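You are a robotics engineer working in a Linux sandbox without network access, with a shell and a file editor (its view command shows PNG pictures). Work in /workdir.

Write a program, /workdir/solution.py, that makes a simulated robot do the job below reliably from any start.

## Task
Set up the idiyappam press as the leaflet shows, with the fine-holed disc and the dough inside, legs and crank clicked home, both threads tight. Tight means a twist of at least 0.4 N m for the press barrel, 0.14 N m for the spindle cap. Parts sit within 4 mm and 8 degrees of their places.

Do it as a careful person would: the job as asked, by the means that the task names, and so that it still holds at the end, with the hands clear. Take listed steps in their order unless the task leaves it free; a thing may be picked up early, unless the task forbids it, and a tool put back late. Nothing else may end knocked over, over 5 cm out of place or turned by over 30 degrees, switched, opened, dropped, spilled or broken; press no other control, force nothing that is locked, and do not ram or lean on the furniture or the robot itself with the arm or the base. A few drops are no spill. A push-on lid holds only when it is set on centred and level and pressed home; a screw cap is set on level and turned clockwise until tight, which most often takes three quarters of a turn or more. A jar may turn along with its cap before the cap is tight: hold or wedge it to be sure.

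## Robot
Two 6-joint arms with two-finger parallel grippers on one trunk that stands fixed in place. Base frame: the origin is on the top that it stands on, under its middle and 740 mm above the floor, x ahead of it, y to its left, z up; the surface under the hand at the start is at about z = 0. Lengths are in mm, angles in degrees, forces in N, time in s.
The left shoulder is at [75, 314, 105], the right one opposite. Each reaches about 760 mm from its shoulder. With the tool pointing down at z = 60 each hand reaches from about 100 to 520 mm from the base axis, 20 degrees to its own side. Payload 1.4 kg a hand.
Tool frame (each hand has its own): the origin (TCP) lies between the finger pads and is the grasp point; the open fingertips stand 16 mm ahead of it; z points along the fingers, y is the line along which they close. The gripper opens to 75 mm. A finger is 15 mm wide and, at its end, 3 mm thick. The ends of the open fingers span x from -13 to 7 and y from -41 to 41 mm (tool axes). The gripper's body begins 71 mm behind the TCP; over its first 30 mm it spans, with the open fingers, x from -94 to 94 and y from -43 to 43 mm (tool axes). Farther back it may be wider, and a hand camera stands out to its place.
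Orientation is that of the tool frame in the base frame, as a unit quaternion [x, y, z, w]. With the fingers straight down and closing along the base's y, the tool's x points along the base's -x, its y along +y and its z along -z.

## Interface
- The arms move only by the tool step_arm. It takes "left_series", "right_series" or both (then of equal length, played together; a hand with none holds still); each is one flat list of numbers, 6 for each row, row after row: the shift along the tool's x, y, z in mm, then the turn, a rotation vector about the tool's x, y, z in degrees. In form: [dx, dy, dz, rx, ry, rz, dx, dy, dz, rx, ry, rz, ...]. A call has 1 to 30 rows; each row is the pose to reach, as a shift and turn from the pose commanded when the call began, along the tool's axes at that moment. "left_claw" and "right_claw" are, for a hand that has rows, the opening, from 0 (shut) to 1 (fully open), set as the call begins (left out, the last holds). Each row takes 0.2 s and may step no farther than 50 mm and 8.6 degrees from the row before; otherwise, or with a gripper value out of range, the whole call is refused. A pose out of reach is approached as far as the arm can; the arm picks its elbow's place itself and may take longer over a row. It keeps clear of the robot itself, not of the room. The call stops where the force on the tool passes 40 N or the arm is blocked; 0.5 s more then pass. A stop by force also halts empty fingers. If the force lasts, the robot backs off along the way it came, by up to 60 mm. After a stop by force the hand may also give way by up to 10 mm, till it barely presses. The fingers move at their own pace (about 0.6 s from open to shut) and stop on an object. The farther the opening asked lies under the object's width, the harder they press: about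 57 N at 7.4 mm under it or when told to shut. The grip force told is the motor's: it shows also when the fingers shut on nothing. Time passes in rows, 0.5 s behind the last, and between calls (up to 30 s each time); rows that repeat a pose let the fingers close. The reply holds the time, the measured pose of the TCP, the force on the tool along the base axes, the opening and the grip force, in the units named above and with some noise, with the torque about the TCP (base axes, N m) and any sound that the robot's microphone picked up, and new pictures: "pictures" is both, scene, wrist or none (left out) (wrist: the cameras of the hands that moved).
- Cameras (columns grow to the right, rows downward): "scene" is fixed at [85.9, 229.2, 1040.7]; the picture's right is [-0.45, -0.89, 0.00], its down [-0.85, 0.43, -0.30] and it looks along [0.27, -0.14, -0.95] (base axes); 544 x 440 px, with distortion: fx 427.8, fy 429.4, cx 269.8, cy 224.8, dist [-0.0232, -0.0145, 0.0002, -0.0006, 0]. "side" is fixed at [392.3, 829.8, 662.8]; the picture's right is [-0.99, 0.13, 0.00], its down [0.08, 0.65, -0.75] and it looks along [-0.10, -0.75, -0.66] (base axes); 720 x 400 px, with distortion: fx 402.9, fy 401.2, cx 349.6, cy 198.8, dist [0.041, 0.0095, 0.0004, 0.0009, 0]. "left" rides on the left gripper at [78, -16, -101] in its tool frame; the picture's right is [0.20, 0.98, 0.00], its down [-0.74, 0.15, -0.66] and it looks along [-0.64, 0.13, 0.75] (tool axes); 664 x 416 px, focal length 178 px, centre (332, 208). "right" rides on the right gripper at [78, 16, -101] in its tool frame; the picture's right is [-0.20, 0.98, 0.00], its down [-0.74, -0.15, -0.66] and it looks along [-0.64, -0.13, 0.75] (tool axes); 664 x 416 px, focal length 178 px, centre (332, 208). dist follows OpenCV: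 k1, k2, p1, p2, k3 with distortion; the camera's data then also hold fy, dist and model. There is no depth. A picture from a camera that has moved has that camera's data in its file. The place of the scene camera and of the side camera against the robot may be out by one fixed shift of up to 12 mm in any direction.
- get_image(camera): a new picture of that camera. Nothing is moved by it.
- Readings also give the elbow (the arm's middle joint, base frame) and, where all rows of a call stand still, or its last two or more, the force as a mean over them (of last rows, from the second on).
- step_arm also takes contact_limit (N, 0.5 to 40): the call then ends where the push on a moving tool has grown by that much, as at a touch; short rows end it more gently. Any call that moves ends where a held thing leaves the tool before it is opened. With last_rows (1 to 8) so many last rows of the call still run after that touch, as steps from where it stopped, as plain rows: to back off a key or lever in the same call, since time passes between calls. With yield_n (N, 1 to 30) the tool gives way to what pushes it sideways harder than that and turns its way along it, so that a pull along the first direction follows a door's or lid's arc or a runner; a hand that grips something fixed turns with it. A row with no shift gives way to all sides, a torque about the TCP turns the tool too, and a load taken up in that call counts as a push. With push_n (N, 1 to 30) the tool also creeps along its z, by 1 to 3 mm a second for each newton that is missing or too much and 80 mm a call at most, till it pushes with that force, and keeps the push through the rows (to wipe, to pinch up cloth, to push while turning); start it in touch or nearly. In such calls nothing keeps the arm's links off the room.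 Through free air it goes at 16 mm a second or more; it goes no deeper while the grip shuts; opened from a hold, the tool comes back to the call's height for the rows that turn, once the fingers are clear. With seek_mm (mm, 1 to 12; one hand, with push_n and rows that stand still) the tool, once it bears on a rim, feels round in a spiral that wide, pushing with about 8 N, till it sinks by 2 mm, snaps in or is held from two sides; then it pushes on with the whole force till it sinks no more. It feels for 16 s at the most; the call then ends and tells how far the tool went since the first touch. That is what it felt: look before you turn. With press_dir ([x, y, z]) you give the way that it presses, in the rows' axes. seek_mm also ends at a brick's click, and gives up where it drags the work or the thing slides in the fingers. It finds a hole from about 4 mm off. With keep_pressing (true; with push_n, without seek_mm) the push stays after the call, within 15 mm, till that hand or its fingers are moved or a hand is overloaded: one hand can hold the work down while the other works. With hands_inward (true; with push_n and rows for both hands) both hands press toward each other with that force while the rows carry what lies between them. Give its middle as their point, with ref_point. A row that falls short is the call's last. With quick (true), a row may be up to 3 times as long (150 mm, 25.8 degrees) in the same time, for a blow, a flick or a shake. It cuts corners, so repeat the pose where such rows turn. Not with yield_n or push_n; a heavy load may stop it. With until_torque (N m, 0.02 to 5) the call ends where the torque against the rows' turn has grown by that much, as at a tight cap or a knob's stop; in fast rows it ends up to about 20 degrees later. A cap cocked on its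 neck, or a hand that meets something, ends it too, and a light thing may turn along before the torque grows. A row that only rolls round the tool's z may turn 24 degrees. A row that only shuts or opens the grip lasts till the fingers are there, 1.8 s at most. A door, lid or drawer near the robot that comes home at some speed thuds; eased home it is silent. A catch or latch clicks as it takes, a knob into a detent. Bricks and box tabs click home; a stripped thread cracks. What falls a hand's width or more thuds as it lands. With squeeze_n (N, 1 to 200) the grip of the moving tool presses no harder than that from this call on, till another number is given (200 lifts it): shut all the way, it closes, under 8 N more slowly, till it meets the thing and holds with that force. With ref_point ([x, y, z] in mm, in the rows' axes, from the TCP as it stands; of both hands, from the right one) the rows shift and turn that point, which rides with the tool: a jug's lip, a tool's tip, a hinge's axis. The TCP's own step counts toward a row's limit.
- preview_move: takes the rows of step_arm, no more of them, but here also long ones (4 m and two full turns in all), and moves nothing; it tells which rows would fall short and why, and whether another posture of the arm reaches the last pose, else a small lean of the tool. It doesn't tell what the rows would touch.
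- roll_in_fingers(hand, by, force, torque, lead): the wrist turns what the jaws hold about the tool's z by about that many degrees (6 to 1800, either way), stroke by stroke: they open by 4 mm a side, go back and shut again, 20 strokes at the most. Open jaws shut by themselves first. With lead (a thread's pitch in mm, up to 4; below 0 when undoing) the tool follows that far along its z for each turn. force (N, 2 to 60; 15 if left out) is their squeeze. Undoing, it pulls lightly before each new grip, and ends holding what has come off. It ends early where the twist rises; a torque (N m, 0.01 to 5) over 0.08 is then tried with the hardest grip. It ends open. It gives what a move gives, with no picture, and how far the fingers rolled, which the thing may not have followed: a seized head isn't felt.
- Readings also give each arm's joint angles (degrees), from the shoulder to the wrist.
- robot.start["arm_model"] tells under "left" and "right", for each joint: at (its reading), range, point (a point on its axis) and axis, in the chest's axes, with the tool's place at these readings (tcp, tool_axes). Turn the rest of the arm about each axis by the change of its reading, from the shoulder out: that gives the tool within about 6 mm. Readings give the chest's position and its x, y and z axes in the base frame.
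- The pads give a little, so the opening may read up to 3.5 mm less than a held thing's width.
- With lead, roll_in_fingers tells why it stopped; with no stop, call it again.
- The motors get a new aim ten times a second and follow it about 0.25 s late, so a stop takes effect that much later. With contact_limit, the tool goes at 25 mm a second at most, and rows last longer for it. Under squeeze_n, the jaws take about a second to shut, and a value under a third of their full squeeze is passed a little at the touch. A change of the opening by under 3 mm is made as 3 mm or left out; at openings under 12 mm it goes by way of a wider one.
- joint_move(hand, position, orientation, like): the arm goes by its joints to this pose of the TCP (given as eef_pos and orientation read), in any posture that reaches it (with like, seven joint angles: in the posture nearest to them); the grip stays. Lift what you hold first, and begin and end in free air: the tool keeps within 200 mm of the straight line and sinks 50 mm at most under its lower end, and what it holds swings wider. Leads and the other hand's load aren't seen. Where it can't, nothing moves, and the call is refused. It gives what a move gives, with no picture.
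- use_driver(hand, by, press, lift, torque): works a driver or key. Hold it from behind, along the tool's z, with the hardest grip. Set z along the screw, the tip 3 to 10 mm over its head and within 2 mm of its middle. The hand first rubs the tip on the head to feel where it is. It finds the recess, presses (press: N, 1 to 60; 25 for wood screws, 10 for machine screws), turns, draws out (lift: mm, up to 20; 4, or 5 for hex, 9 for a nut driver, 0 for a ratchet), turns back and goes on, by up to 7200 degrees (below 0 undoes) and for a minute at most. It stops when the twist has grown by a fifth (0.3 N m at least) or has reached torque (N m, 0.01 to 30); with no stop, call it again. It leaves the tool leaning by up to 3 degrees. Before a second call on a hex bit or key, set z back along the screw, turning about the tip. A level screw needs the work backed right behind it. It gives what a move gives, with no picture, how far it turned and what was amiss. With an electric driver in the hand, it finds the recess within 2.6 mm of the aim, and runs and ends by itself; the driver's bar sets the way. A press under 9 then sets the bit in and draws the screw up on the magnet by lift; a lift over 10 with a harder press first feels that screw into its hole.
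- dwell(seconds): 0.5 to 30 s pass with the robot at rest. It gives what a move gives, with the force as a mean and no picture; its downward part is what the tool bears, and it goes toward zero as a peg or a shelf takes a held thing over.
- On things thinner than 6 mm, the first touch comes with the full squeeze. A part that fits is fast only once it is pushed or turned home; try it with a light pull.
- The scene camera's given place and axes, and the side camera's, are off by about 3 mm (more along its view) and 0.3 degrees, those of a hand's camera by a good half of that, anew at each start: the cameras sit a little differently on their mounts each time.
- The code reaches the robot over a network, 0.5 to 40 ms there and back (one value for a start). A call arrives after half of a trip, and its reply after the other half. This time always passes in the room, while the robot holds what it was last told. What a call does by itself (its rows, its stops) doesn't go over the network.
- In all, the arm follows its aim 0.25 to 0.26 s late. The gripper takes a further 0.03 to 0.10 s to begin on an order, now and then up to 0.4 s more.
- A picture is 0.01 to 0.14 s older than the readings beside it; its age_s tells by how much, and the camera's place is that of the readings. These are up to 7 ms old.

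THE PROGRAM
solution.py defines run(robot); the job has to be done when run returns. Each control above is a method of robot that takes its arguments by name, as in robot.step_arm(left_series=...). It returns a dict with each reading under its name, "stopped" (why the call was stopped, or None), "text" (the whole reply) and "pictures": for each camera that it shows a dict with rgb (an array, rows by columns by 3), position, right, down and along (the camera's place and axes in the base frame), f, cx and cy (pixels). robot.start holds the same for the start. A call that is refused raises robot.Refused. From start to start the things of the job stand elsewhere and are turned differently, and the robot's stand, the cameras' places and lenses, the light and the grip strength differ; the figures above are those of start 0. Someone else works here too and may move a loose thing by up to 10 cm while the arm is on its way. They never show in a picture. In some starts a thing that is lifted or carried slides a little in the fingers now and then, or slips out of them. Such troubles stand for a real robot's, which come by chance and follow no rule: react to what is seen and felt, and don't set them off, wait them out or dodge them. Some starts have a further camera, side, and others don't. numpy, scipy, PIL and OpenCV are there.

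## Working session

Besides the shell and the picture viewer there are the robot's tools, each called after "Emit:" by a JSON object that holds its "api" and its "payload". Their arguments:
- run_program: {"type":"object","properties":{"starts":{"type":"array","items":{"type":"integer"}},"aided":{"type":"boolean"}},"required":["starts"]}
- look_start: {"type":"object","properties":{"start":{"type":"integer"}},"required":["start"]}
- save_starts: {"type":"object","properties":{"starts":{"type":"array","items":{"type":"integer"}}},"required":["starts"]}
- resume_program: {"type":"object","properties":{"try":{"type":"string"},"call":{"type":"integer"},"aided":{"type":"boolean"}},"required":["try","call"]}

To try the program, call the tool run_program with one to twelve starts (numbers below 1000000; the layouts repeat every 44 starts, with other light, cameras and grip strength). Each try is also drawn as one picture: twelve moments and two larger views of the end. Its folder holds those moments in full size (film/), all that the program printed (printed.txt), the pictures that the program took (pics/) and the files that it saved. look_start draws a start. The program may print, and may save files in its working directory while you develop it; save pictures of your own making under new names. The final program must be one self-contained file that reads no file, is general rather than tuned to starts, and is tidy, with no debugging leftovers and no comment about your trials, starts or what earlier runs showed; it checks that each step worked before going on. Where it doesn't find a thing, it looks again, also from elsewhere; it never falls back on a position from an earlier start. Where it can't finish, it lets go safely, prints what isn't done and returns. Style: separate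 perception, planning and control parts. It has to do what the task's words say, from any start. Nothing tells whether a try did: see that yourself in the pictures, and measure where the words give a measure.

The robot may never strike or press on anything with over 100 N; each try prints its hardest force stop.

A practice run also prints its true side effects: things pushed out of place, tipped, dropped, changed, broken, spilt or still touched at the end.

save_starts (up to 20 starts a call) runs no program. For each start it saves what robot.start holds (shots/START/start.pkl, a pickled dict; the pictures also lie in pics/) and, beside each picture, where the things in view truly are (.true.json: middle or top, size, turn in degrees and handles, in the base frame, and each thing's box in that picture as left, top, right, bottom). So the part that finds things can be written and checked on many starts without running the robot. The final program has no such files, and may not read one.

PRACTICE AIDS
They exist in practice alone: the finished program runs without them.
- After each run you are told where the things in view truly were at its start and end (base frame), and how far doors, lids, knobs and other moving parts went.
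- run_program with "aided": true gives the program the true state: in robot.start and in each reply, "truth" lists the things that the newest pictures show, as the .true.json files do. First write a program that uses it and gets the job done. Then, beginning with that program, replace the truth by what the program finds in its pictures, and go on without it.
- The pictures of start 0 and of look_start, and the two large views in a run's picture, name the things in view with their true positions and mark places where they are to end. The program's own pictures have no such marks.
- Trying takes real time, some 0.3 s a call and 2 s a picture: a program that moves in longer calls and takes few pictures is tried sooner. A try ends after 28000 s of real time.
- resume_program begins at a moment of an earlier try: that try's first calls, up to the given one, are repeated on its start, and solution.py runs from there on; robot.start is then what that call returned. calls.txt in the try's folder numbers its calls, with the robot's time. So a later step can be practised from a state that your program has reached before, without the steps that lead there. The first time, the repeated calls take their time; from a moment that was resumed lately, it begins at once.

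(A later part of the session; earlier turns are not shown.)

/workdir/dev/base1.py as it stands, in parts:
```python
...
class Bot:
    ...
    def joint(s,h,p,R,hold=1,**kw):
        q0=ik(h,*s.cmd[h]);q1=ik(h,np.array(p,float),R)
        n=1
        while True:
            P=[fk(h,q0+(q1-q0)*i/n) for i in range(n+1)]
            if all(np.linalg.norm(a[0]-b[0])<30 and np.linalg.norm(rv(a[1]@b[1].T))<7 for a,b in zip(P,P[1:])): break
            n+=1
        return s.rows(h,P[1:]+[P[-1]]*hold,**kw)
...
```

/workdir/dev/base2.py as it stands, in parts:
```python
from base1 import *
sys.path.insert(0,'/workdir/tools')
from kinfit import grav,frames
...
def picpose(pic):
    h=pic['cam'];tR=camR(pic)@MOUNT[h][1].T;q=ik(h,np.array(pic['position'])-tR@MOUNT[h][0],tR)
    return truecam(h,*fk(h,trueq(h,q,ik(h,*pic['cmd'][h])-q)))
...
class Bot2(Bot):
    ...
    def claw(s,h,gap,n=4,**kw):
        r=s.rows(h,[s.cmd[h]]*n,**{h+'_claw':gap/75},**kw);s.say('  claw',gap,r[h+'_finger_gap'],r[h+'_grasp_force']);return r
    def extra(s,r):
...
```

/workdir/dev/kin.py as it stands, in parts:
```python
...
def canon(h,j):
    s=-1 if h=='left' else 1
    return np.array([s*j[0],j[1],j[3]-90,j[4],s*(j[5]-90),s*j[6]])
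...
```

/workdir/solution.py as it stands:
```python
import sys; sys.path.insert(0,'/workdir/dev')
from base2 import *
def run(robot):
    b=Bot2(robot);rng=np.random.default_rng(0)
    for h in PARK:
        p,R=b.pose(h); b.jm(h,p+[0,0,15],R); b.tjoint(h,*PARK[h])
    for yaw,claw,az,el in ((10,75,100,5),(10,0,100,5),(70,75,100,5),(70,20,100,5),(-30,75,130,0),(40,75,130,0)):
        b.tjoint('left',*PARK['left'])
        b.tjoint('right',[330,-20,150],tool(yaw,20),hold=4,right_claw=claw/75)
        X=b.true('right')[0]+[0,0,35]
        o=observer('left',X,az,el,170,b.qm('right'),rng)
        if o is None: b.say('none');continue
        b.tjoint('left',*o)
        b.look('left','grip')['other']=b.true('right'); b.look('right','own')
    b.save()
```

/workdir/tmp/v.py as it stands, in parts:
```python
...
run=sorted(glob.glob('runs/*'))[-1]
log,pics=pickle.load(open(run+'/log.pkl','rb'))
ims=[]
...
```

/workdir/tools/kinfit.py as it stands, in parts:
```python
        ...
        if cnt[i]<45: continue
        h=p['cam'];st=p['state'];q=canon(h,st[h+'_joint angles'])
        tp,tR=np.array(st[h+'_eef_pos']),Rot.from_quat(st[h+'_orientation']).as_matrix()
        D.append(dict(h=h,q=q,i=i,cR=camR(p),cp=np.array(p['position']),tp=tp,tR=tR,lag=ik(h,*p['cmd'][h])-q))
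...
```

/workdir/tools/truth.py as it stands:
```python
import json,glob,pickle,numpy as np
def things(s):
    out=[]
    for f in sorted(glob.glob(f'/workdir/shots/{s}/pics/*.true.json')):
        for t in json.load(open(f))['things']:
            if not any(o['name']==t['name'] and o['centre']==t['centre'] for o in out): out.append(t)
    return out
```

View /workdir/tmp/a.png

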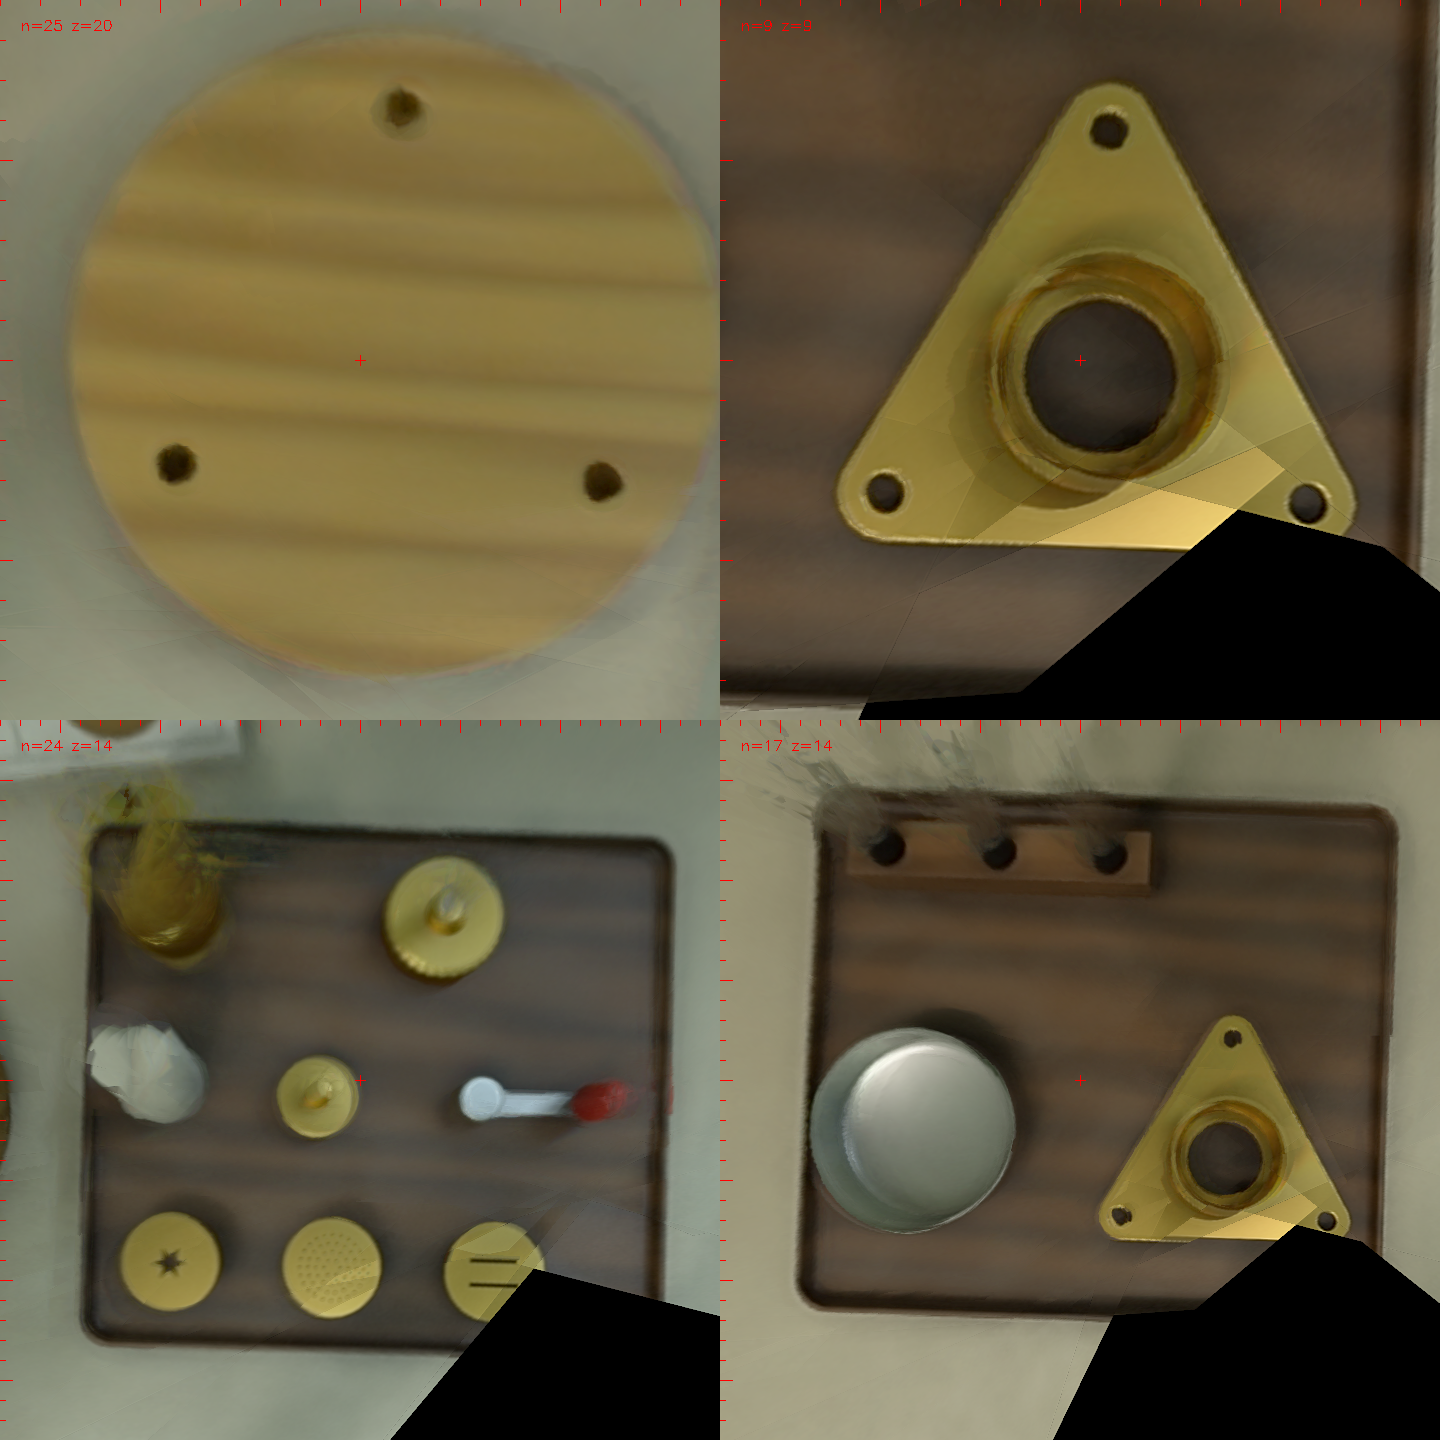

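```bash
cd /workdir; mkdir -p src; cat > src/s00_head.py <<'E'
"""Sets up an idiyappam press with a two-armed robot, following the leaflet.

Lengths are in mm, angles in degrees, forces in N; poses are 4x4 matrices in the base frame.
The file is laid out as geometry, models of the things, perception, planning, control, the job.
"""
import itertools
from dataclasses import dataclass, field

import cv2
import numpy as np
from scipy.spatial import ConvexHull
from scipy.spatial.transform import Rotation
E
cat > src/s10_geom.py <<'E'
# ======================================================================================
# Geometry and kinematics
# ======================================================================================

UP = np.array([0.0, 0.0, 1.0])


def rot(vector):
    """Rotation matrix of a rotation vector given in degrees."""
    return cv2.Rodrigues(np.radians(np.asarray(vector, float)))[0]


def rotvec(matrix):
    return Rotation.from_matrix(matrix[:3, :3]).as_rotvec(degrees=True)


def pose(place=(0, 0, 0), turn=None):
    matrix = np.eye(4)
    matrix[:3, 3] = place
    if turn is not None:
        matrix[:3, :3] = turn
    return matrix


def upright(place, yaw=0.0):
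    return pose(place, rot([0, 0, yaw]))


def inverse(matrix):
    return pose(-matrix[:3, :3].T @ matrix[:3, 3], matrix[:3, :3].T)


def apply(matrix, points):
    return np.asarray(points, float) @ matrix[:3, :3].T + matrix[:3, 3]


def shifted(matrix, shift):
    return pose(shift) @ matrix


def turn_about(pivot, vector):
    """The motion that turns space about a point."""
    turn = rot(vector)
    return pose(pivot - turn @ pivot, turn)


def yaw_of(matrix):
    return np.degrees(np.arctan2(matrix[1, 0] - matrix[0, 1], matrix[0, 0] + matrix[1, 1]))


def lean_of(matrix):
    return np.degrees(np.arccos(np.clip(matrix[2, 2], -1, 1)))


def bearing(vector):
    return np.degrees(np.arctan2(vector[1], vector[0]))


def polar(radius, angle, z=0.0):
    return np.array([radius * np.cos(np.radians(angle)), radius * np.sin(np.radians(angle)), z])


def wrap(angle, period=360.0):
    return (angle + period / 2) % period - period / 2


def norm(vector):
    return np.linalg.norm(vector, axis=-1)


def tool_turn(heading, tilt):
    """Fingers closing level, leaning from straight down toward the heading by the tilt."""
    return rot([0, 0, heading]) @ rot([0, 180 - tilt, 0])


class Kinematics:
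    """One arm: base yaw, three parallel pitch joints, wrist yaw and wrist roll."""

    SHOULDER, UPPER_ARM, FOREARM, WRIST = (20, 0, 0), (0, 0, 264), (245, 0, 60), (74, 0, 0)
    TCP = np.array([44.0, 0.0, 166.3])
    FLANGE = rot([0, 90, 0])
    LOW = np.array([-148.0, -88, -66, -88, -88, -118])
    HIGH = np.array([148.0, 118, 85, 88, 88, 118])
    MASSES = (1.4, 1.0, 0.45, 0.35, 0.7)

    def __init__(self, base):
        self.base = np.asarray(base, float)

    def chain(self, q):
        """Points on the joints' axes, the axes, and the tool's pose."""
        points, axes = [self.base], [UP]
        turn, place = rot([0, 0, q[0]]), self.base
        for link, angle in zip((self.SHOULDER, self.UPPER_ARM, self.FOREARM), q[1:4]):
            place = place + turn @ link
            points.append(place)
            axes.append(turn[:, 1])
            turn = turn @ rot([0, angle, 0])
        place = place + turn @ self.WRIST
        points += [place, place]
        axes.append(-turn[:, 2])
        turn = turn @ rot([0, 0, -q[4]])
        axes.append(turn[:, 0])
        turn = turn @ rot([q[5], 0, 0]) @ self.FLANGE
        return np.array(points), np.array(axes), pose(place + turn @ self.TCP, turn)

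    def tool(self, q):
        return self.chain(q)[2]

    def jacobian(self, q, point):
        """Shift (mm) of a point on the tool and turn (degrees) for a degree of each joint."""
        points, axes, _ = self.chain(q)
        return np.vstack([np.radians(np.cross(axes, point - points).T), axes.T])

    def joints(self, tool):
        """Joint angles for a pose; beyond reach the elbow comes out straight, past its limit."""
        wrist = apply(tool, -self.TCP) - self.base
        yaw = bearing(wrist)
        hand = rot([0, 0, -yaw]) @ tool[:3, :3] @ self.FLANGE.T
        pitch = np.arctan2(-hand[2, 0], hand[0, 0])
        out = np.hypot(*wrist[:2]) - self.SHOULDER[0] - self.WRIST[0] * np.cos(pitch)
        up = wrist[2] + self.WRIST[0] * np.sin(pitch)
        upper, fore, span = self.UPPER_ARM[2], norm(self.FOREARM), np.hypot(out, up)
        bend = np.arccos(np.clip((upper ** 2 + span ** 2 - fore ** 2) / (2 * upper * span), -1, 1))
        shoulder = np.pi / 2 - np.arctan2(up, out) - bend
        forearm = (np.arctan2(self.FOREARM[2], self.FOREARM[0])
                   - np.arctan2(up - upper * np.cos(shoulder), out - upper * np.sin(shoulder)))
        return np.r_[yaw, np.degrees([shoulder, forearm - shoulder, pitch - forearm,
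                                      -np.arcsin(np.clip(hand[1, 0], -1, 1)),
                                      np.arctan2(-hand[1, 2], hand[1, 1])])]

    def margin(self, q):
        """Degrees to the nearest joint limit."""
        return min((q - self.LOW).min(), (self.HIGH - q).min())

    def gravity(self, q, load=0.0):
        """Torques (N m) that the arm's weight, and a load (kg) at the TCP, put on the joints."""
        points, axes, tool = self.chain(q)
        centres = [*(points[1:4] + points[2:5]) / 2, points[4], apply(tool, (-35, 0, -85))]
        weights = [*zip(range(1, 6), self.MASSES, centres), (5, load, tool[:3, 3])]
        lever = np.cross(UP, axes)
        return np.array([sum(-9.81e-3 * mass * (centre - points[j]) @ lever[j]
                             for link, mass, centre in weights if link >= j) for j in range(6)])
E
cat > src/s20_models.py <<'E'
# ======================================================================================
# Models of the things: convex solids in each thing's own frame, z up from its foot
# ======================================================================================

LEG_CIRCLE = 62.0
LEG_SPOTS = [polar(LEG_CIRCLE, angle) for angle in (90, 210, 330)]


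class Hull:
    """A convex solid that hides what lies behind it."""

    def __init__(self, corners, grown=0.0):
        corners = np.asarray(corners, float)
        self.planes = np.unique(ConvexHull(corners).equations.round(3), axis=0)
        self.planes[:, 3] -= grown
        self.centre = (corners.min(0) + corners.max(0)) / 2
        self.radius = norm(corners - self.centre).max() + max(grown, 0.0)

    def hides(self, eye, points):
        rays = points - eye
        along = ((self.centre - eye) @ rays.T / (rays ** 2).sum(1)).clip(0, 1)
        hidden = norm(eye + along[:, None] * rays - self.centre) < self.radius
        if hidden.any():
            slope = rays[hidden] @ self.planes[:, :3].T
            slope[slope == 0] = 1e-9
            cut = -(self.planes[:, :3] @ eye + self.planes[:, 3]) / slope
            enter = np.where(slope < 0, cut, 0).max(1)
            hidden[hidden] = enter < np.where(slope > 0, cut, 1).min(1).clip(max=1)
        return hidden


class Prism:
    """A convex polygon (or a single point) rounded by a radius and drawn up from z0 to z1."""

    def __init__(self, radius, z0, z1, colour=None, corners=((0, 0),), foot_radius=None,
                 frame=np.eye(4), edges="top foot sides"):
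        self.radius, self.z0, self.z1, self.colour = radius, z0, z1, colour
        self.foot_radius = foot_radius or radius
        self.frame, self.edges = frame, edges
        self.corners = np.array([(x, y, 0.0) for x, y, *_ in corners])
        core, normal = self.outline(max(radius / 4, 1.0), straights=False)
        self.hull = Hull(apply(frame, np.vstack(self.rims(core, normal))), grown=-0.4)

    def outline(self, step, straights=True):
        """Core points and outward normals round the outline, counterclockwise."""
        count, core, angles = len(self.corners), [], []
        for i, corner in enumerate(self.corners):
            ahead = self.corners[(i + 1) % count] - corner
            first = bearing(corner - self.corners[i - 1]) - 90
            sweep = (bearing(ahead) - 90 - first) % 360 or 360
            steps = max(int(np.radians(sweep) * self.radius / step), int(sweep / 24), 2)
            core += [corner] * steps
            angles += list(first + sweep * np.arange(steps) / steps)
            steps = int(np.ceil(norm(ahead) / step)) if straights else int(count > 1)
            core += [corner + ahead * k / steps for k in range(steps)]
            angles += [first + sweep] * steps
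        angles = np.radians(angles)
        return np.array(core), np.c_[np.cos(angles), np.sin(angles), 0 * angles]

    def rims(self, core, normal):
        return (core + normal * self.foot_radius + UP * self.z0,
                core + normal * self.radius + UP * self.z1)

    def contour(self, eye, step):
        """Points and tangents of the outline as seen from an eye."""
        eye = apply(inverse(self.frame), eye)
        core, normal = self.outline(step)
        foot, top = self.rims(core, normal)
        flare = (self.radius - self.foot_radius) / (self.z1 - self.z0)
        facing = ((eye - top) * (normal - flare * UP)).sum(1)
        tangent = np.cross(UP, normal)
        points, tangents = [np.zeros((0, 3))], [np.zeros((0, 3))]
        for name, rim, face_seen in (("top", top, eye[2] > self.z1), ("foot", foot, eye[2] < self.z0)):
            if name in self.edges:
                keep = (facing > 0) != face_seen
                if name == "top" and "crease" in self.edges:
                    keep |= facing > 0
                points.append(rim[keep])
                tangents.append(tangent[keep])
        if "sides" in self.edges:
            count = int((self.z1 - self.z0) / step)
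            for i in np.flatnonzero((facing > 0) != (np.roll(facing, 1) > 0)):
                share = facing[i] / (facing[i] - facing[i - 1])
                between = normal[i] + share * (normal[i - 1] - normal[i])
                low, high = self.rims(core[i], between / norm(between))
                points.append(low + np.outer((np.arange(count) + 0.5) / max(count, 1), high - low))
                tangents.append(np.tile((high - low) / norm(high - low), (count, 1)))
        return apply(self.frame, np.vstack(points)), np.vstack(tangents) @ self.frame[:3, :3].T

    def surface(self, count):
        """Points spread through the solid, which show its colour from any side."""
        core, normal = self.outline(max(self.radius / 3, 1.0))
        pick = np.linspace(0, len(core), count, endpoint=False).astype(int)
        spread = (np.arange(count) * 0.618) % 1
        rise = 0.15 + 0.8 * ((np.arange(count) * 0.382 + 0.3) % 1)
        middle = self.corners.mean(0)
        rim = core[pick] + normal[pick] * self.radius
        points = middle + (rim - middle) * (0.5 + 0.35 * spread[:, None])
        return apply(self.frame, points + np.outer(self.z0 + rise * (self.z1 - self.z0), UP))


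@dataclass
class Shape:
    solids: list
    holes: list = field(default_factory=list)      # (x, y, z, radius) of circles seen from above
    period: float = 0.0                            # yaw after which it looks the same; 0 if round

    def contour(self, eye, step):
        parts = [solid.contour(eye, step) for solid in self.solids]
        for x, y, z, radius in self.holes:
            if eye[2] > z + 0.1 * np.hypot(eye[0] - x, eye[1] - y):
                count = max(int(2 * np.pi * radius / step), 20)
                angles = np.arange(count) * 2 * np.pi / count
                normal = np.c_[np.cos(angles), np.sin(angles), 0 * angles]
                parts.append((normal * radius + (x, y, z), np.cross(UP, normal)))
        source = np.repeat(np.arange(len(parts)), [len(points) for points, _ in parts])
        return np.vstack([p for p, _ in parts]), np.vstack([t for _, t in parts]), source


def box_corners(half_x, half_y):
    return [(half_x, half_y), (-half_x, half_y), (-half_x, -half_y), (half_x, -half_y)]


SHAPES = {
    "tray": Shape([Prism(15, 0, 14, "dark", box_corners(135, 120))], period=180),
    "board": Shape([Prism(82, 0, 20, "yellow")],
                   [(x, y, 20, 5.3) for x, y, _ in LEG_SPOTS], period=120),
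    "leg": Shape([Prism(5, 0, 13), Prism(9.5, 13, 21, "dark"), Prism(7, 21, 80), Prism(4.5, 80, 94)]),
    "dish": Shape([Prism(48, 0, 19, "pale", foot_radius=44, edges="top crease")]),
    "bracket": Shape([Prism(12, 0, 5, "yellow", LEG_SPOTS), Prism(28.5, 5, 21)],
                     [(x, y, 5, 5.3) for x, y, _ in LEG_SPOTS], period=120),
    "disc": Shape([Prism(23.5, 0, 4, "yellow")]),
    "barrel": Shape([Prism(23.5, 0, 80, "yellow"),
                     Prism(6, 30, 66.5, "dark", frame=pose((0, 0, 55), rot([0, 90, 0])))], period=360),
    "dough": Shape([Prism(19, 0, 54, "pale")]),
    "piston": Shape([Prism(20, 0, 8, "yellow"), Prism(6, 8, 24, "yellow")]),
    "cap": Shape([Prism(29, 0, 12, "yellow"), Prism(9, 12, 22, "yellow"), Prism(5, 22, 70)]),
    "crank": Shape([Prism(11, 0, 14), Prism(9, 6, 38, "red", [(56, 0)])], period=360),
}


@dataclass(eq=False)
class Thing:
    kind: str
    pose: np.ndarray

    @property
    def shape(self):
        return SHAPES[self.kind]

    @property
    def place(self):
        return self.pose[:3, 3].copy()

    def hulls(self):
        if self.kind == "tray":
            return []
        return [(solid.hull, self.pose) for solid in self.shape.solids]


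def finger_hull(side):
    """A shut finger in the tool frame, on the +y or the -y side."""
    corners = [(7, 17, 3), (-9, 17, 3), (11, -57, 30), (-64, -35, 20), (-92, -57, 30)]
    return Hull([(x, side * y, z) for x, z, thick in corners for y in (0, thick)], grown=2.0)


FINGERS = {side: finger_hull(side) for side in (1, -1)}
PALM = [Hull([(x, y, z) for x in (-94, 11) for y in (-48, 48) for z in (-57, -88)], grown=2.0),
        Hull([polar(31, a, z) - (44, 0, 0) for a in range(0, 360, 30) for z in (-88, -215)])]
CAMERA_STALK = Hull([(x, y, z) for x in (-20, 100) for y in (-28, 28) for z in (-85, -130)])


def gripper_hulls(tool, gap):
    return ([(hull, tool @ pose((0, side * gap / 2, 0))) for side, hull in FINGERS.items()]
            + [(hull, tool) for hull in PALM])
E
cat > src/s30_vision.py <<'E'
# ======================================================================================
# Perception: pictures, and the fitting of the models' outlines to them
# ======================================================================================

def camera_pose(picture):
    axes = np.array([picture["right"], picture["down"], picture["along"]], float).T
    return pose(picture["position"], Rotation.from_matrix(axes).as_matrix())


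def sample(image, pixels, mode=cv2.INTER_LINEAR):
    """Image values at an array of pixel positions, zero outside the image."""
    flat = pixels.reshape(-1, 2).astype(np.float32)
    padded = np.zeros((-(-len(flat) // 1024) * 1024, 2), np.float32)
    padded[:len(flat)] = flat
    values = cv2.remap(image, padded.reshape(-1, 1024, 2), None, mode)
    return values.reshape(len(padded), *image.shape[2:])[:len(flat)].reshape(
        pixels.shape[:-1] + image.shape[2:])


class Lens:
    """What is learnt about one camera and, for a hand's camera, about the arm that bears it."""

    SAG = np.array([0.0, 0.04, 0.03, 0.25, 0.4, 0.0])          # degrees for each N m
    PLAY = np.array([0.15, 0.0, 0.0, 0.0, 0.09, 0.05])         # degrees that a link trails its motor

    def __init__(self, mount, kinematics=None):
        self.mount, self.kinematics = mount, kinematics
        self.errors = np.zeros(12)                             # joint zeros, mount shift, mount turn
        self.table_colour = None
        if kinematics:
            self.spread = np.array([2.5, 1.0, 1.0, 2.5, 2.5, 2.5, 2, 2, 2, 0.25, 0.25, 0.25])
        else:
            self.spread = np.array([1e-3] * 6 + [9, 9, 9, 0.4, 0.4, 0.4])

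    def true_joints(self, read, drag=0.0, load=0.0):
        return read + self.errors[:6] + self.SAG * self.kinematics.gravity(read, load) - self.PLAY * drag

    def on_mount(self):
        return self.mount @ pose(self.errors[6:9], rot(self.errors[9:]))


class View:
    """One picture with the pose of its camera and what stood in its way."""

    def __init__(self, picture, lens, joints=None, screens=()):
        self.lens, self.joints, self.screens = lens, joints, list(screens)
        self.jitter = np.zeros(6)
        self.image = cv2.GaussianBlur(picture["rgb"].astype(np.float32), (0, 0), 0.6)
        self.size = np.array(self.image.shape[1::-1])
        self.focal = np.array([picture["f"], picture.get("fy", picture["f"])])
        self.centre = np.array([picture["cx"], picture["cy"]]) - 0.5
        self.dist = picture.get("dist")
        self.own_hulls, self.maps = [], {}
        self.update()

    def update(self):
        """Works out the camera's pose, and how it moves with each unknown of the lens."""
        self.twists = np.zeros((6, 12))
        self.tool = np.eye(4)
        if self.joints is not None:
            points, axes, self.tool = self.lens.kinematics.chain(
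                self.joints + self.lens.errors[:6] + self.jitter)
            self.twists[:, :6] = np.radians(np.c_[np.cross(points, axes), axes].T)
        self.pose = self.tool @ self.lens.on_mount()
        self.eye, axes = self.pose[:3, 3], self.pose[:3, :3].T
        self.twists[:3, 6:9] = axes.T
        self.twists[:, 9:] = np.radians(np.c_[np.cross(self.eye, axes), axes].T)

    def project(self, points):
        local = (points - self.eye) @ self.pose[:3, :3]
        flat = local[..., :2] / np.maximum(local[..., 2:], 1e-3)
        if self.dist is not None:
            k1, k2, p1, p2, k3 = self.dist
            x, y = np.moveaxis(flat.clip(-1.2, 1.2), -1, 0)
            r2 = x * x + y * y
            gain = 1 + r2 * (k1 + r2 * (k2 + r2 * k3))
            flat = np.stack([x * gain + 2 * p1 * x * y + p2 * (r2 + 2 * x * x),
                             y * gain + 2 * p2 * x * y + p1 * (r2 + 2 * y * y)], -1)
        return flat.clip(-50, 50) * self.focal + self.centre

    def inside(self, pixels, border=4):
        return ((pixels > border) & (pixels < self.size - 1 - border)).all(-1)

    def visible(self, points, things=()):
        """Which points lie in the picture and are hidden by neither the robot nor the things."""
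        seen = self.inside(self.project(points))
        hulls = self.screens + [(hull, self.tool @ frame) for hull, frame in self.own_hulls]
        for hull, frame in hulls + [item for thing in things for item in thing.hulls()]:
            if seen.any():
                back = inverse(frame)
                seen[seen] = ~hull.hides(apply(back, self.eye), apply(back, points[seen]))
        return seen

    def contour(self, thing, things, count=220):
        """Visible outline of a thing: points and tangents in its own frame, and their solids."""
        eye = apply(inverse(thing.pose), self.eye)
        step = 2.0 * norm(eye) / self.focal[0]
        points, tangents, source = thing.shape.contour(eye, max(step, 1.2))
        keep = np.flatnonzero(self.visible(apply(thing.pose, points), {thing, *things}))
        if len(keep) > count:
            rank = np.concatenate([(np.arange(n) + 0.5) % (n / min(n, count // 3)) < 1
                                   for n in np.unique(source[keep], return_counts=True)[1]])
            keep = keep[rank]
        return points[keep], tangents[keep], source[keep]

    def normals(self, points, tangents):
        pixels = self.project(points)
        along = self.project(points + 0.5 * tangents) - pixels
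        along /= np.maximum(norm(along), 1e-9)[..., None]
        return pixels, along[..., ::-1] * (1, -1)

    def edge_profiles(self, pixels, normals, reach):
        """Contrast of edges across each outline point, at half-pixel steps."""
        steps = np.arange(-2 * reach - 2, 2 * reach + 3) / 2
        line = pixels[:, None] + steps[:, None] * normals[:, None]
        side = 0.8 * normals[:, None, ::-1] * (1, -1)
        colours = sum(sample(self.image, line + k * side, cv2.INTER_CUBIC) for k in (-1, 0, 1)) / 3
        slope = norm(colours[:, 2:] - colours[:, :-2])
        slope[~(self.inside(line[:, 2:], 1) & self.inside(line[:, :-2], 1))] = 0
        level = norm(colours[:, 1:-1])
        return steps[1:-1], slope, slope / (0.035 * level + 3.0)

    def nearest_edges(self, pixels, normals, reach):
        """Offset of the likeliest edge from each outline point, and how distinct it is."""
        steps, slope, contrast = self.edge_profiles(pixels, normals, int(np.ceil(reach)))
        left, mid, right = slope[:, :-2], slope[:, 1:-1], slope[:, 2:]
        clear = contrast[:, 1:-1] ** 2 / (1 + contrast[:, 1:-1] ** 2)
        merit = (((mid > left) & (mid >= right)) * clear * np.sqrt(mid)
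                 * np.exp(-2 * (steps[1:-1] / reach) ** 2))
        best = np.arange(len(pixels)), merit.argmax(1)
        bend = np.minimum(left[best] - 2 * mid[best] + right[best], -1e-6)
        offset = steps[1:-1][best[1]] + (0.25 * (left[best] - right[best]) / bend).clip(-0.5, 0.5)
        return offset, np.where(merit[best] > 0, clear[best], 0.0)

    def leverage(self, points, normals):
        """Pixels that each point moves along its normal for a twist of space (mm, radians)."""
        local = (points - self.eye) @ self.pose[:3, :3]
        scaled = normals * self.focal / local[:, 2:]
        pull = np.c_[scaled, -(scaled * local[:, :2]).sum(1) / local[:, 2]] @ self.pose[:3, :3].T
        return np.c_[pull, np.cross(points, pull)]

    def support(self, thing, things=()):
        """Share of a thing's visible outline that lies on an edge, and the number of points."""
        points, tangents, _ = self.contour(thing, things)
        if len(points) < 8:
            return 0.0, 0
        pixels, normals = self.normals(apply(thing.pose, points), tangents @ thing.pose[:3, :3].T)
        offset, clear = self.nearest_edges(pixels, normals, 1.5)
        return float(np.mean(clear * np.exp(-0.5 * (offset / 0.7) ** 2))), len(points)


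class Freedom:
    """How far a set of things may have moved together: spreads of shift and turn about a frame."""

    def __init__(self, things, spread, frame=None):
        self.things, self.spread = list(things), np.maximum(np.array(spread, float), 1e-3)
        self.frame = pose(self.things[0].place) if frame is None else frame
        self.value = np.zeros(6)

    def twists(self):
        axes, pivot = self.frame[:3, :3].T, self.frame[:3, 3]
        return np.c_[np.r_[axes.T, np.zeros((3, 3))], np.radians(np.c_[np.cross(pivot, axes), axes].T)]

    def move(self, step):
        motion = self.frame @ pose(step[:3], rot(step[3:])) @ inverse(self.frame)
        for thing in self.things:
            thing.pose = motion @ thing.pose
        self.frame = shifted(self.frame, self.frame[:3, :3] @ step[:3])
        self.value += step


def on_table(thing, shift, yaw):
    return Freedom([thing], (shift, shift, 0, 0, 0, yaw if thing.shape.period else 0))


JITTER = np.array([0.10, 0.06, 0.06, 0.10, 0.10, 0.10])        # joint errors that no model explains


def fit(views, things, freedoms, reaches=(3, 2, 1.5), lenses=(), others=(), jitter=1.0):
    """Moves things, views and, if given, the lenses' errors till outlines lie on the edges.

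    Reaches are the search ranges in pixels of the successive rounds; others only hide things.
    """
    spreads = ([free.spread for free in freedoms] + [JITTER * jitter] * len(views)
               + [lens.spread for lens in lenses])
    bounds = np.cumsum([0] + [len(spread) for spread in spreads])
    slot = {id(owner): np.arange(bounds[i], bounds[i + 1])
            for i, owner in enumerate([*freedoms, *views, *lenses])}
    prior = np.concatenate(spreads) ** -2.0
    for reach in reaches:
        pairs = [(view, thing, *view.contour(thing, [*things, *others])[:2])
                 for view in views for thing in things]
        for _ in range(3):
            value = np.concatenate([free.value for free in freedoms] + [view.jitter for view in views]
                                   + [lens.errors for lens in lenses])
            matrix, gradient = np.diag(prior), -prior * value
            for view, thing, points, tangents in pairs:
                if len(points) < 6:
                    continue
                points = apply(thing.pose, points)
                pixels, normals = view.normals(points, tangents @ thing.pose[:3, :3].T)
                offset, clear = view.nearest_edges(pixels, normals, reach)
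                weight = clear / (1 + (offset / (0.35 * reach)) ** 2)
                weight *= min(1.0, 40 / len(points)) / (0.3 * reach) ** 2
                blocks = [(free, free.twists()) for free in freedoms if thing in free.things]
                blocks.append((view, -view.twists[:, :6]))
                if view.lens in lenses:
                    blocks.append((view.lens, -view.twists))
                rows = view.leverage(points, normals) @ np.hstack([twists for _, twists in blocks])
                index = np.concatenate([slot[id(owner)] for owner, _ in blocks])
                matrix[np.ix_(index, index)] += rows.T @ (rows * weight[:, None])
                gradient[index] += rows.T @ (weight * offset)
            step = np.linalg.solve(matrix, gradient)
            for free in freedoms:
                free.move(step[slot[id(free)]])
            for lens in lenses:
                lens.errors += step[slot[id(lens)]]
            for view in views:
                view.jitter += step[slot[id(view)]]
                view.update()
E
cat > tools/build.py <<'E'
import glob,sys
src='\n\n'.join(open(f).read() for f in sorted(glob.glob('/workdir/src/s*.py')))
open('/workdir/dev/core.py','w').write(src)
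if len(sys.argv)>1:
    extra='' if sys.argv[1]=='final' else ''.join('\n\n'+open(f).read() for f in sys.argv[1:])
    open('/workdir/solution.py','w').write(src+extra)
E
cat > tools/dv.py <<'E'
"""dev helpers on top of core"""
import sys,pickle,json,glob,time
sys.path.insert(0,'/workdir/dev');sys.path.insert(0,'/workdir/tools')
from core import *
np.set_printoptions(precision=2,suppress=True,linewidth=200)
NAMES={'round press board':'board','noodle dish':'dish','three-cornered bracket':'bracket','rice dough roll':'dough','brass piston':'piston','press leg':'leg','press barrel':'barrel','spindle cap':'cap','press crank':'crank','dark tray':'tray','fine-holed disc':'disc','slotted disc':'disc','star-holed disc':'disc'}
def from_truth(T):
    out=[]
    for t in T:
        if t['name'] not in NAMES: continue
        k=NAMES[t['name']];P=upright([*t['centre'][:2],t['foot_top_z'][0]],t['yaw'])
        P=P@pose([{'barrel':-21.5,'crank':-27}.get(k,0),0,0])
        th=Thing(k,P);th.name=t['name'];out.append(th)
    return out
def virtual(view,X,half=60,s=6,things=(),others=(),gamma=.7,up=UP):
    c=view.eye;X=np.array(X,float);z=X-c;D=norm(z);z=z/D
    x=np.cross(z,up);x/=norm(x);y=np.cross(z,x)
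    n=int(half*s);g=(np.arange(2*n)-n)/s;u,v=np.meshgrid(g,g)
    im=sample(view.image,view.project(X+u[...,None]*x+v[...,None]*y),cv2.INTER_CUBIC)[:,:,::-1]
    im=np.ascontiguousarray((255*(im.clip(0,255)/255)**gamma).astype(np.uint8))
    for th in things:
        p,_,_=view.contour(th,[*things,*others],2000);w=apply(th.pose,p)-c
        for a in np.c_[w@x,w@y]/(w@z)[:,None]*D*s+n: cv2.circle(im,(int(round(a[0])),int(round(a[1]))),1 if s>3 else 0,(255,0,255),-1)
    return im
def overlay(view,things,s=1):
    im=cv2.resize(np.ascontiguousarray((255*(view.image[:,:,::-1].clip(0,255)/255)**.7).astype(np.uint8)),None,fx=s,fy=s)
    for th in things:
        p,_,_=view.contour(th,things,2000)
        for a in (view.project(apply(th.pose,p))+.5)*s-.5: cv2.circle(im,(int(round(a[0])),int(round(a[1]))),0,(255,0,255),-1)
    return im
def sheet(ims,cols,f='/workdir/tmp/a.png'):
    H=max(i.shape[0] for i in ims);W=max(i.shape[1] for i in ims)
    ims=[np.pad(i,((0,H-i.shape[0]),(0,W-i.shape[1]),(0,0))) for i in ims]
    while len(ims)%cols: ims.append(ims[0]*0)
    cv2.imwrite(f,np.vstack([np.hstack(ims[r:r+cols]) for r in range(0,len(ims),cols)]))
def label(im,t): cv2.putText(im,str(t),(4,14),0,.45,(0,0,255));return im
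KIN={'left':Kinematics([60,300,105]),'right':Kinematics([60,-300,105])}
def oldviews(run,lenses,tags=None):
    import kin
    log,pics=pickle.load(open(run+'/log.pkl','rb'));V=[]
    for p in pics:
        h=p['cam']
        if h not in KIN or (tags and p['tag'] not in tags): continue
        st=p['state'];K=KIN[h];T=pose(st[h+'_eef_pos'],Rotation.from_quat(st[h+'_orientation']).as_matrix())
        if h not in lenses: lenses[h]=Lens(inverse(T)@camera_pose(p),K)
        L=lenses[h];q=(K.joints(T)+kin.canon(h,st[h+'_joint angles']))/2
        drag=np.tanh((kin.ik(h,*p['cmd'][h])-q)/.15)
        v=View(p,L,L.true_joints(q,drag)-L.errors[:6]);v.own_hulls=gripper_hulls(np.eye(4),st[h+'_finger_gap']);v.h=h;v.tag=p['tag'];V.append(v)
    return V
E
python3 tools/build.py; cat > tmp/c.py <<'E'
import sys; sys.path.insert(0,'/workdir/tools')
from dv import *
import truth
lenses={};V=oldviews('runs/004_start0',lenses,['cal'])
lenses['right'].errors[:6]=[-1.4,.3,-.46,2.23,-1.9,-2.33];lenses['left'].errors[:6]=[-.8,.13,.06,-3.52,-.94,-1.45]
for v in V: v.update()
T=from_truth(truth.things(0));P0=[t.pose.copy() for t in T]
use=[t for t in T if t.kind in('tray','board','bracket','disc')]
t0=time.time()
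fit(V[::2],use,[on_table(t,.5,.5) for t in use],(12,8,5,3,2,1.5),list(lenses.values()),T)
fit(V,use,[on_table(t,.5,.5) for t in use],(3,2,1.5),list(lenses.values()),T)
print(time.time()-t0)
for h,L in lenses.items(): print(h,L.errors,np.std([v.jitter for v in V if v.h==h],0))
for t,p in zip(T,P0):
    if t in use: print(t.kind,t.place-p[:3,3],wrap(yaw_of(t.pose)-yaw_of(p)),np.round(np.median([s for s,n in (v.support(t,T) for v in V) if n>30]),2))
pickle.dump((lenses,V,T),open('tmp/cal0.pkl','wb'))
sheet([overlay(V[i],T) for i in (2,6,17,33,44,52)],2)
E
export OMP_NUM_THREADS=1; python3 tmp/c.py
```

```text
7.528118371963501
right [-1.87  0.74 -0.81  1.86 -1.74 -2.66 -1.22  2.34 -2.55 -0.59 -0.34 -0.27] [0.1  0.09 0.06 0.11 0.1  0.13]
left [-0.87 -1.45 -0.27 -2.32 -1.44 -1.09 -0.74 -2.69  4.77 -0.32 -0.18 -0.14] [0.16 0.09 0.07 0.11 0.09 0.13]
board [ 4.83 -2.57 -0.  ] -1.0734860512700948 0.71
bracket [-5.95  2.34  0.  ] -0.7205792735257432 0.63
disc [-0.63 -2.39  0.  ] 3.817348215306993e-09 0.68
tray [-1.05 -5.54 -0.  ] -0.7501059414591964 0.82
disc [-1.72 -3.58  0.  ] -1.8671926227398217e-09 0.85
tray [ 9.45  1.   -0.  ] -1.0489206909853692 0.77
disc [ 1.48 -2.08  0.  ] 3.9999008549784776e-09 0.75
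```

View /workdir/tmp/a.png

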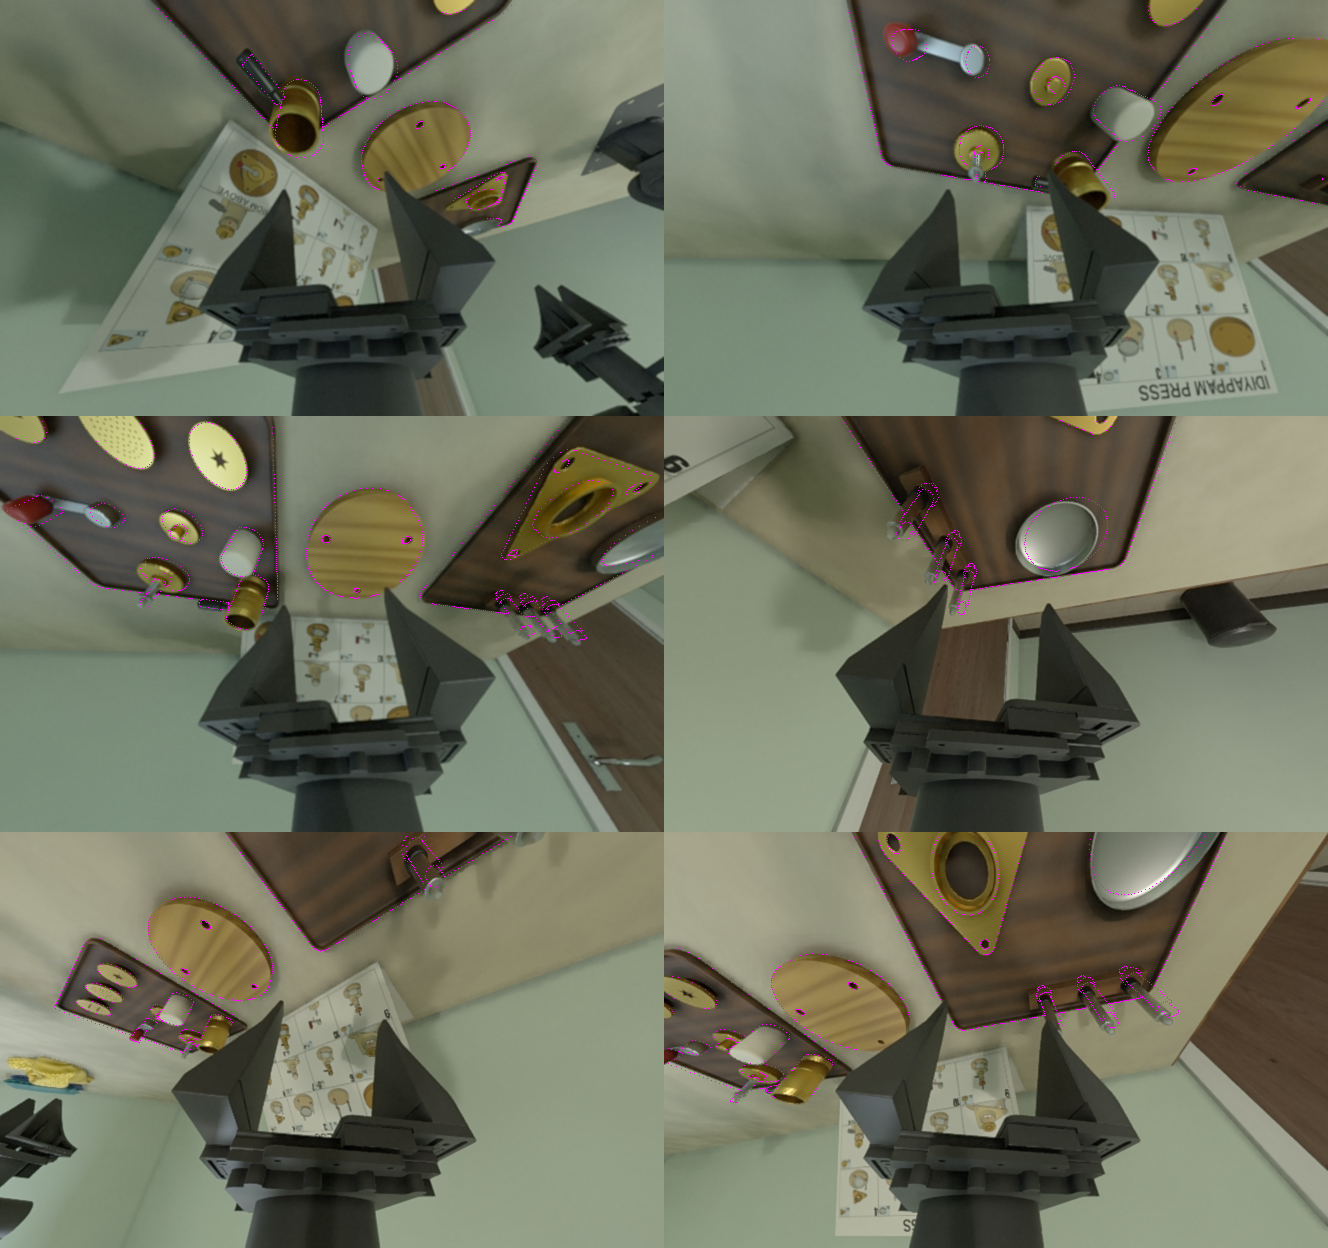

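```bash
cd /workdir; sed -i "s/P=P@pose(\[{'barrel':-21.5,'crank':-27}.get(k,0),0,0\])/P=P@pose([{'barrel':-21.5,'crank':-27}.get(k,0),-15.5*(k=='bracket'),0])/" tools/dv.py
cat > tmp/c.py <<'E'
import sys; sys.path.insert(0,'/workdir/tools')
from dv import *
import truth
for s,ini in ((3,([1,.4,-.3,-1.4,.05,.17],[1,0,1.1,-2.5,1,.56])),(0,([-1.4,.3,-.46,2.23,-1.9,-2.33],[-.8,.13,.06,-3.52,-.94,-1.45]))):
    lenses={};V=oldviews(f'runs/004_start{s}',lenses,['cal'])
    lenses['right'].errors[:6]=ini[0];lenses['left'].errors[:6]=ini[1]
    for v in V: v.update()
    T=from_truth(truth.things(s));P0=[t.pose.copy() for t in T]
    use=[t for t in T if t.kind in('tray','board','bracket','disc')]
    fit(V[::2],use,[],(12,12,8,8,5,3),list(lenses.values()),T)
    fit(V,use,[on_table(t,.5,.5) for t in use],(3,2,2,1.5,1.5),list(lenses.values()),T)
    rest=[t for t in T if t not in use]
    fit(V,rest,[on_table(t,2,2) for t in rest],(3,2,1.5),[],T,jitter=.01) if 0 else None
    for h,L in lenses.items(): print(h,L.errors,np.std([v.jitter for v in V if v.h==h],0))
    for t,p in zip(T,P0):
        if t in use: print(t.kind,t.place-p[:3,3],round(wrap(yaw_of(t.pose)-yaw_of(p)),2),np.round(np.median([s for s,n in (v.support(t,T) for v in V) if n>30]),2))
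    pickle.dump((lenses,V,T),open(f'tmp/cal{s}.pkl','wb'))
ims=[]
for k in ('tray','board'):
    t=[t for t in T if t.kind==k][0]
    for loc in ([(140,125,7),(-140,-125,7)] if k=='tray' else [(0,70,10),(-55,-45,10)]):
        X=apply(t.pose,loc);vs=sorted([v for v in V if v.visible(X[None]+[[0,0,15],[25,0,0],[-25,0,0],[0,25,0],[0,-25,0]]).all()],key=lambda v:norm(v.eye-X))
        for v in (vs[0],vs[3],vs[7]): ims.append(label(virtual(v,X,30,6,[t]),np.round(v.eye-X)))
sheet(ims,4)
E
python3 tmp/c.py
```

```text
right [ 0.07 -0.14 -1.55 -0.52  0.3   0.47  0.2  -3.55 -5.27 -0.79 -0.22 -0.22] [0.21 0.11 0.06 0.14 0.12 0.11]
left [-0.43 -0.39 -0.42 -1.26  0.16  0.4   1.78 -1.41 -1.13 -0.52 -0.13 -0.18] [0.17 0.1  0.07 0.09 0.09 0.1 ]
board [3.47 0.36 0.  ] -0.18 0.8
bracket [3.48 2.01 0.  ] 0.32 0.7
disc [ 1.48 -2.86  0.  ] 0.0 0.77
tray [ 3.28  3.04 -0.  ] 0.14 0.84
tray [ 1.98 -1.64 -0.  ] -0.18 0.8
disc [ 1.24 -4.22  0.  ] -0.0 0.59
disc [ 1.62 -1.56  0.  ] 0.0 0.66
right [-1.5   0.93 -1.06  1.96 -1.68 -2.76 -1.46  2.15 -2.42 -0.62 -0.31 -0.24] [0.1  0.1  0.07 0.11 0.1  0.15]
left [-0.93 -1.97  0.4  -2.3  -1.65 -1.63 -0.26 -3.85  3.85 -0.53 -0.15 -0.14] [0.22 0.11 0.08 0.11 0.13 0.15]
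board [ 2.62 -1.2   0.  ] -0.59 0.72
bracket [4.81 1.17 0.  ] -0.24 0.63
disc [-0.78 -1.58  0.  ] 0.0 0.78
tray [-0.95 -3.96 -0.  ] -0.25 0.79
disc [-1.26 -2.82  0.  ] -0.0 0.85
tray [ 4.61  1.8  -0.  ] -0.56 0.74
disc [ 0.73 -1.18  0.  ] -0.0 0.8
```

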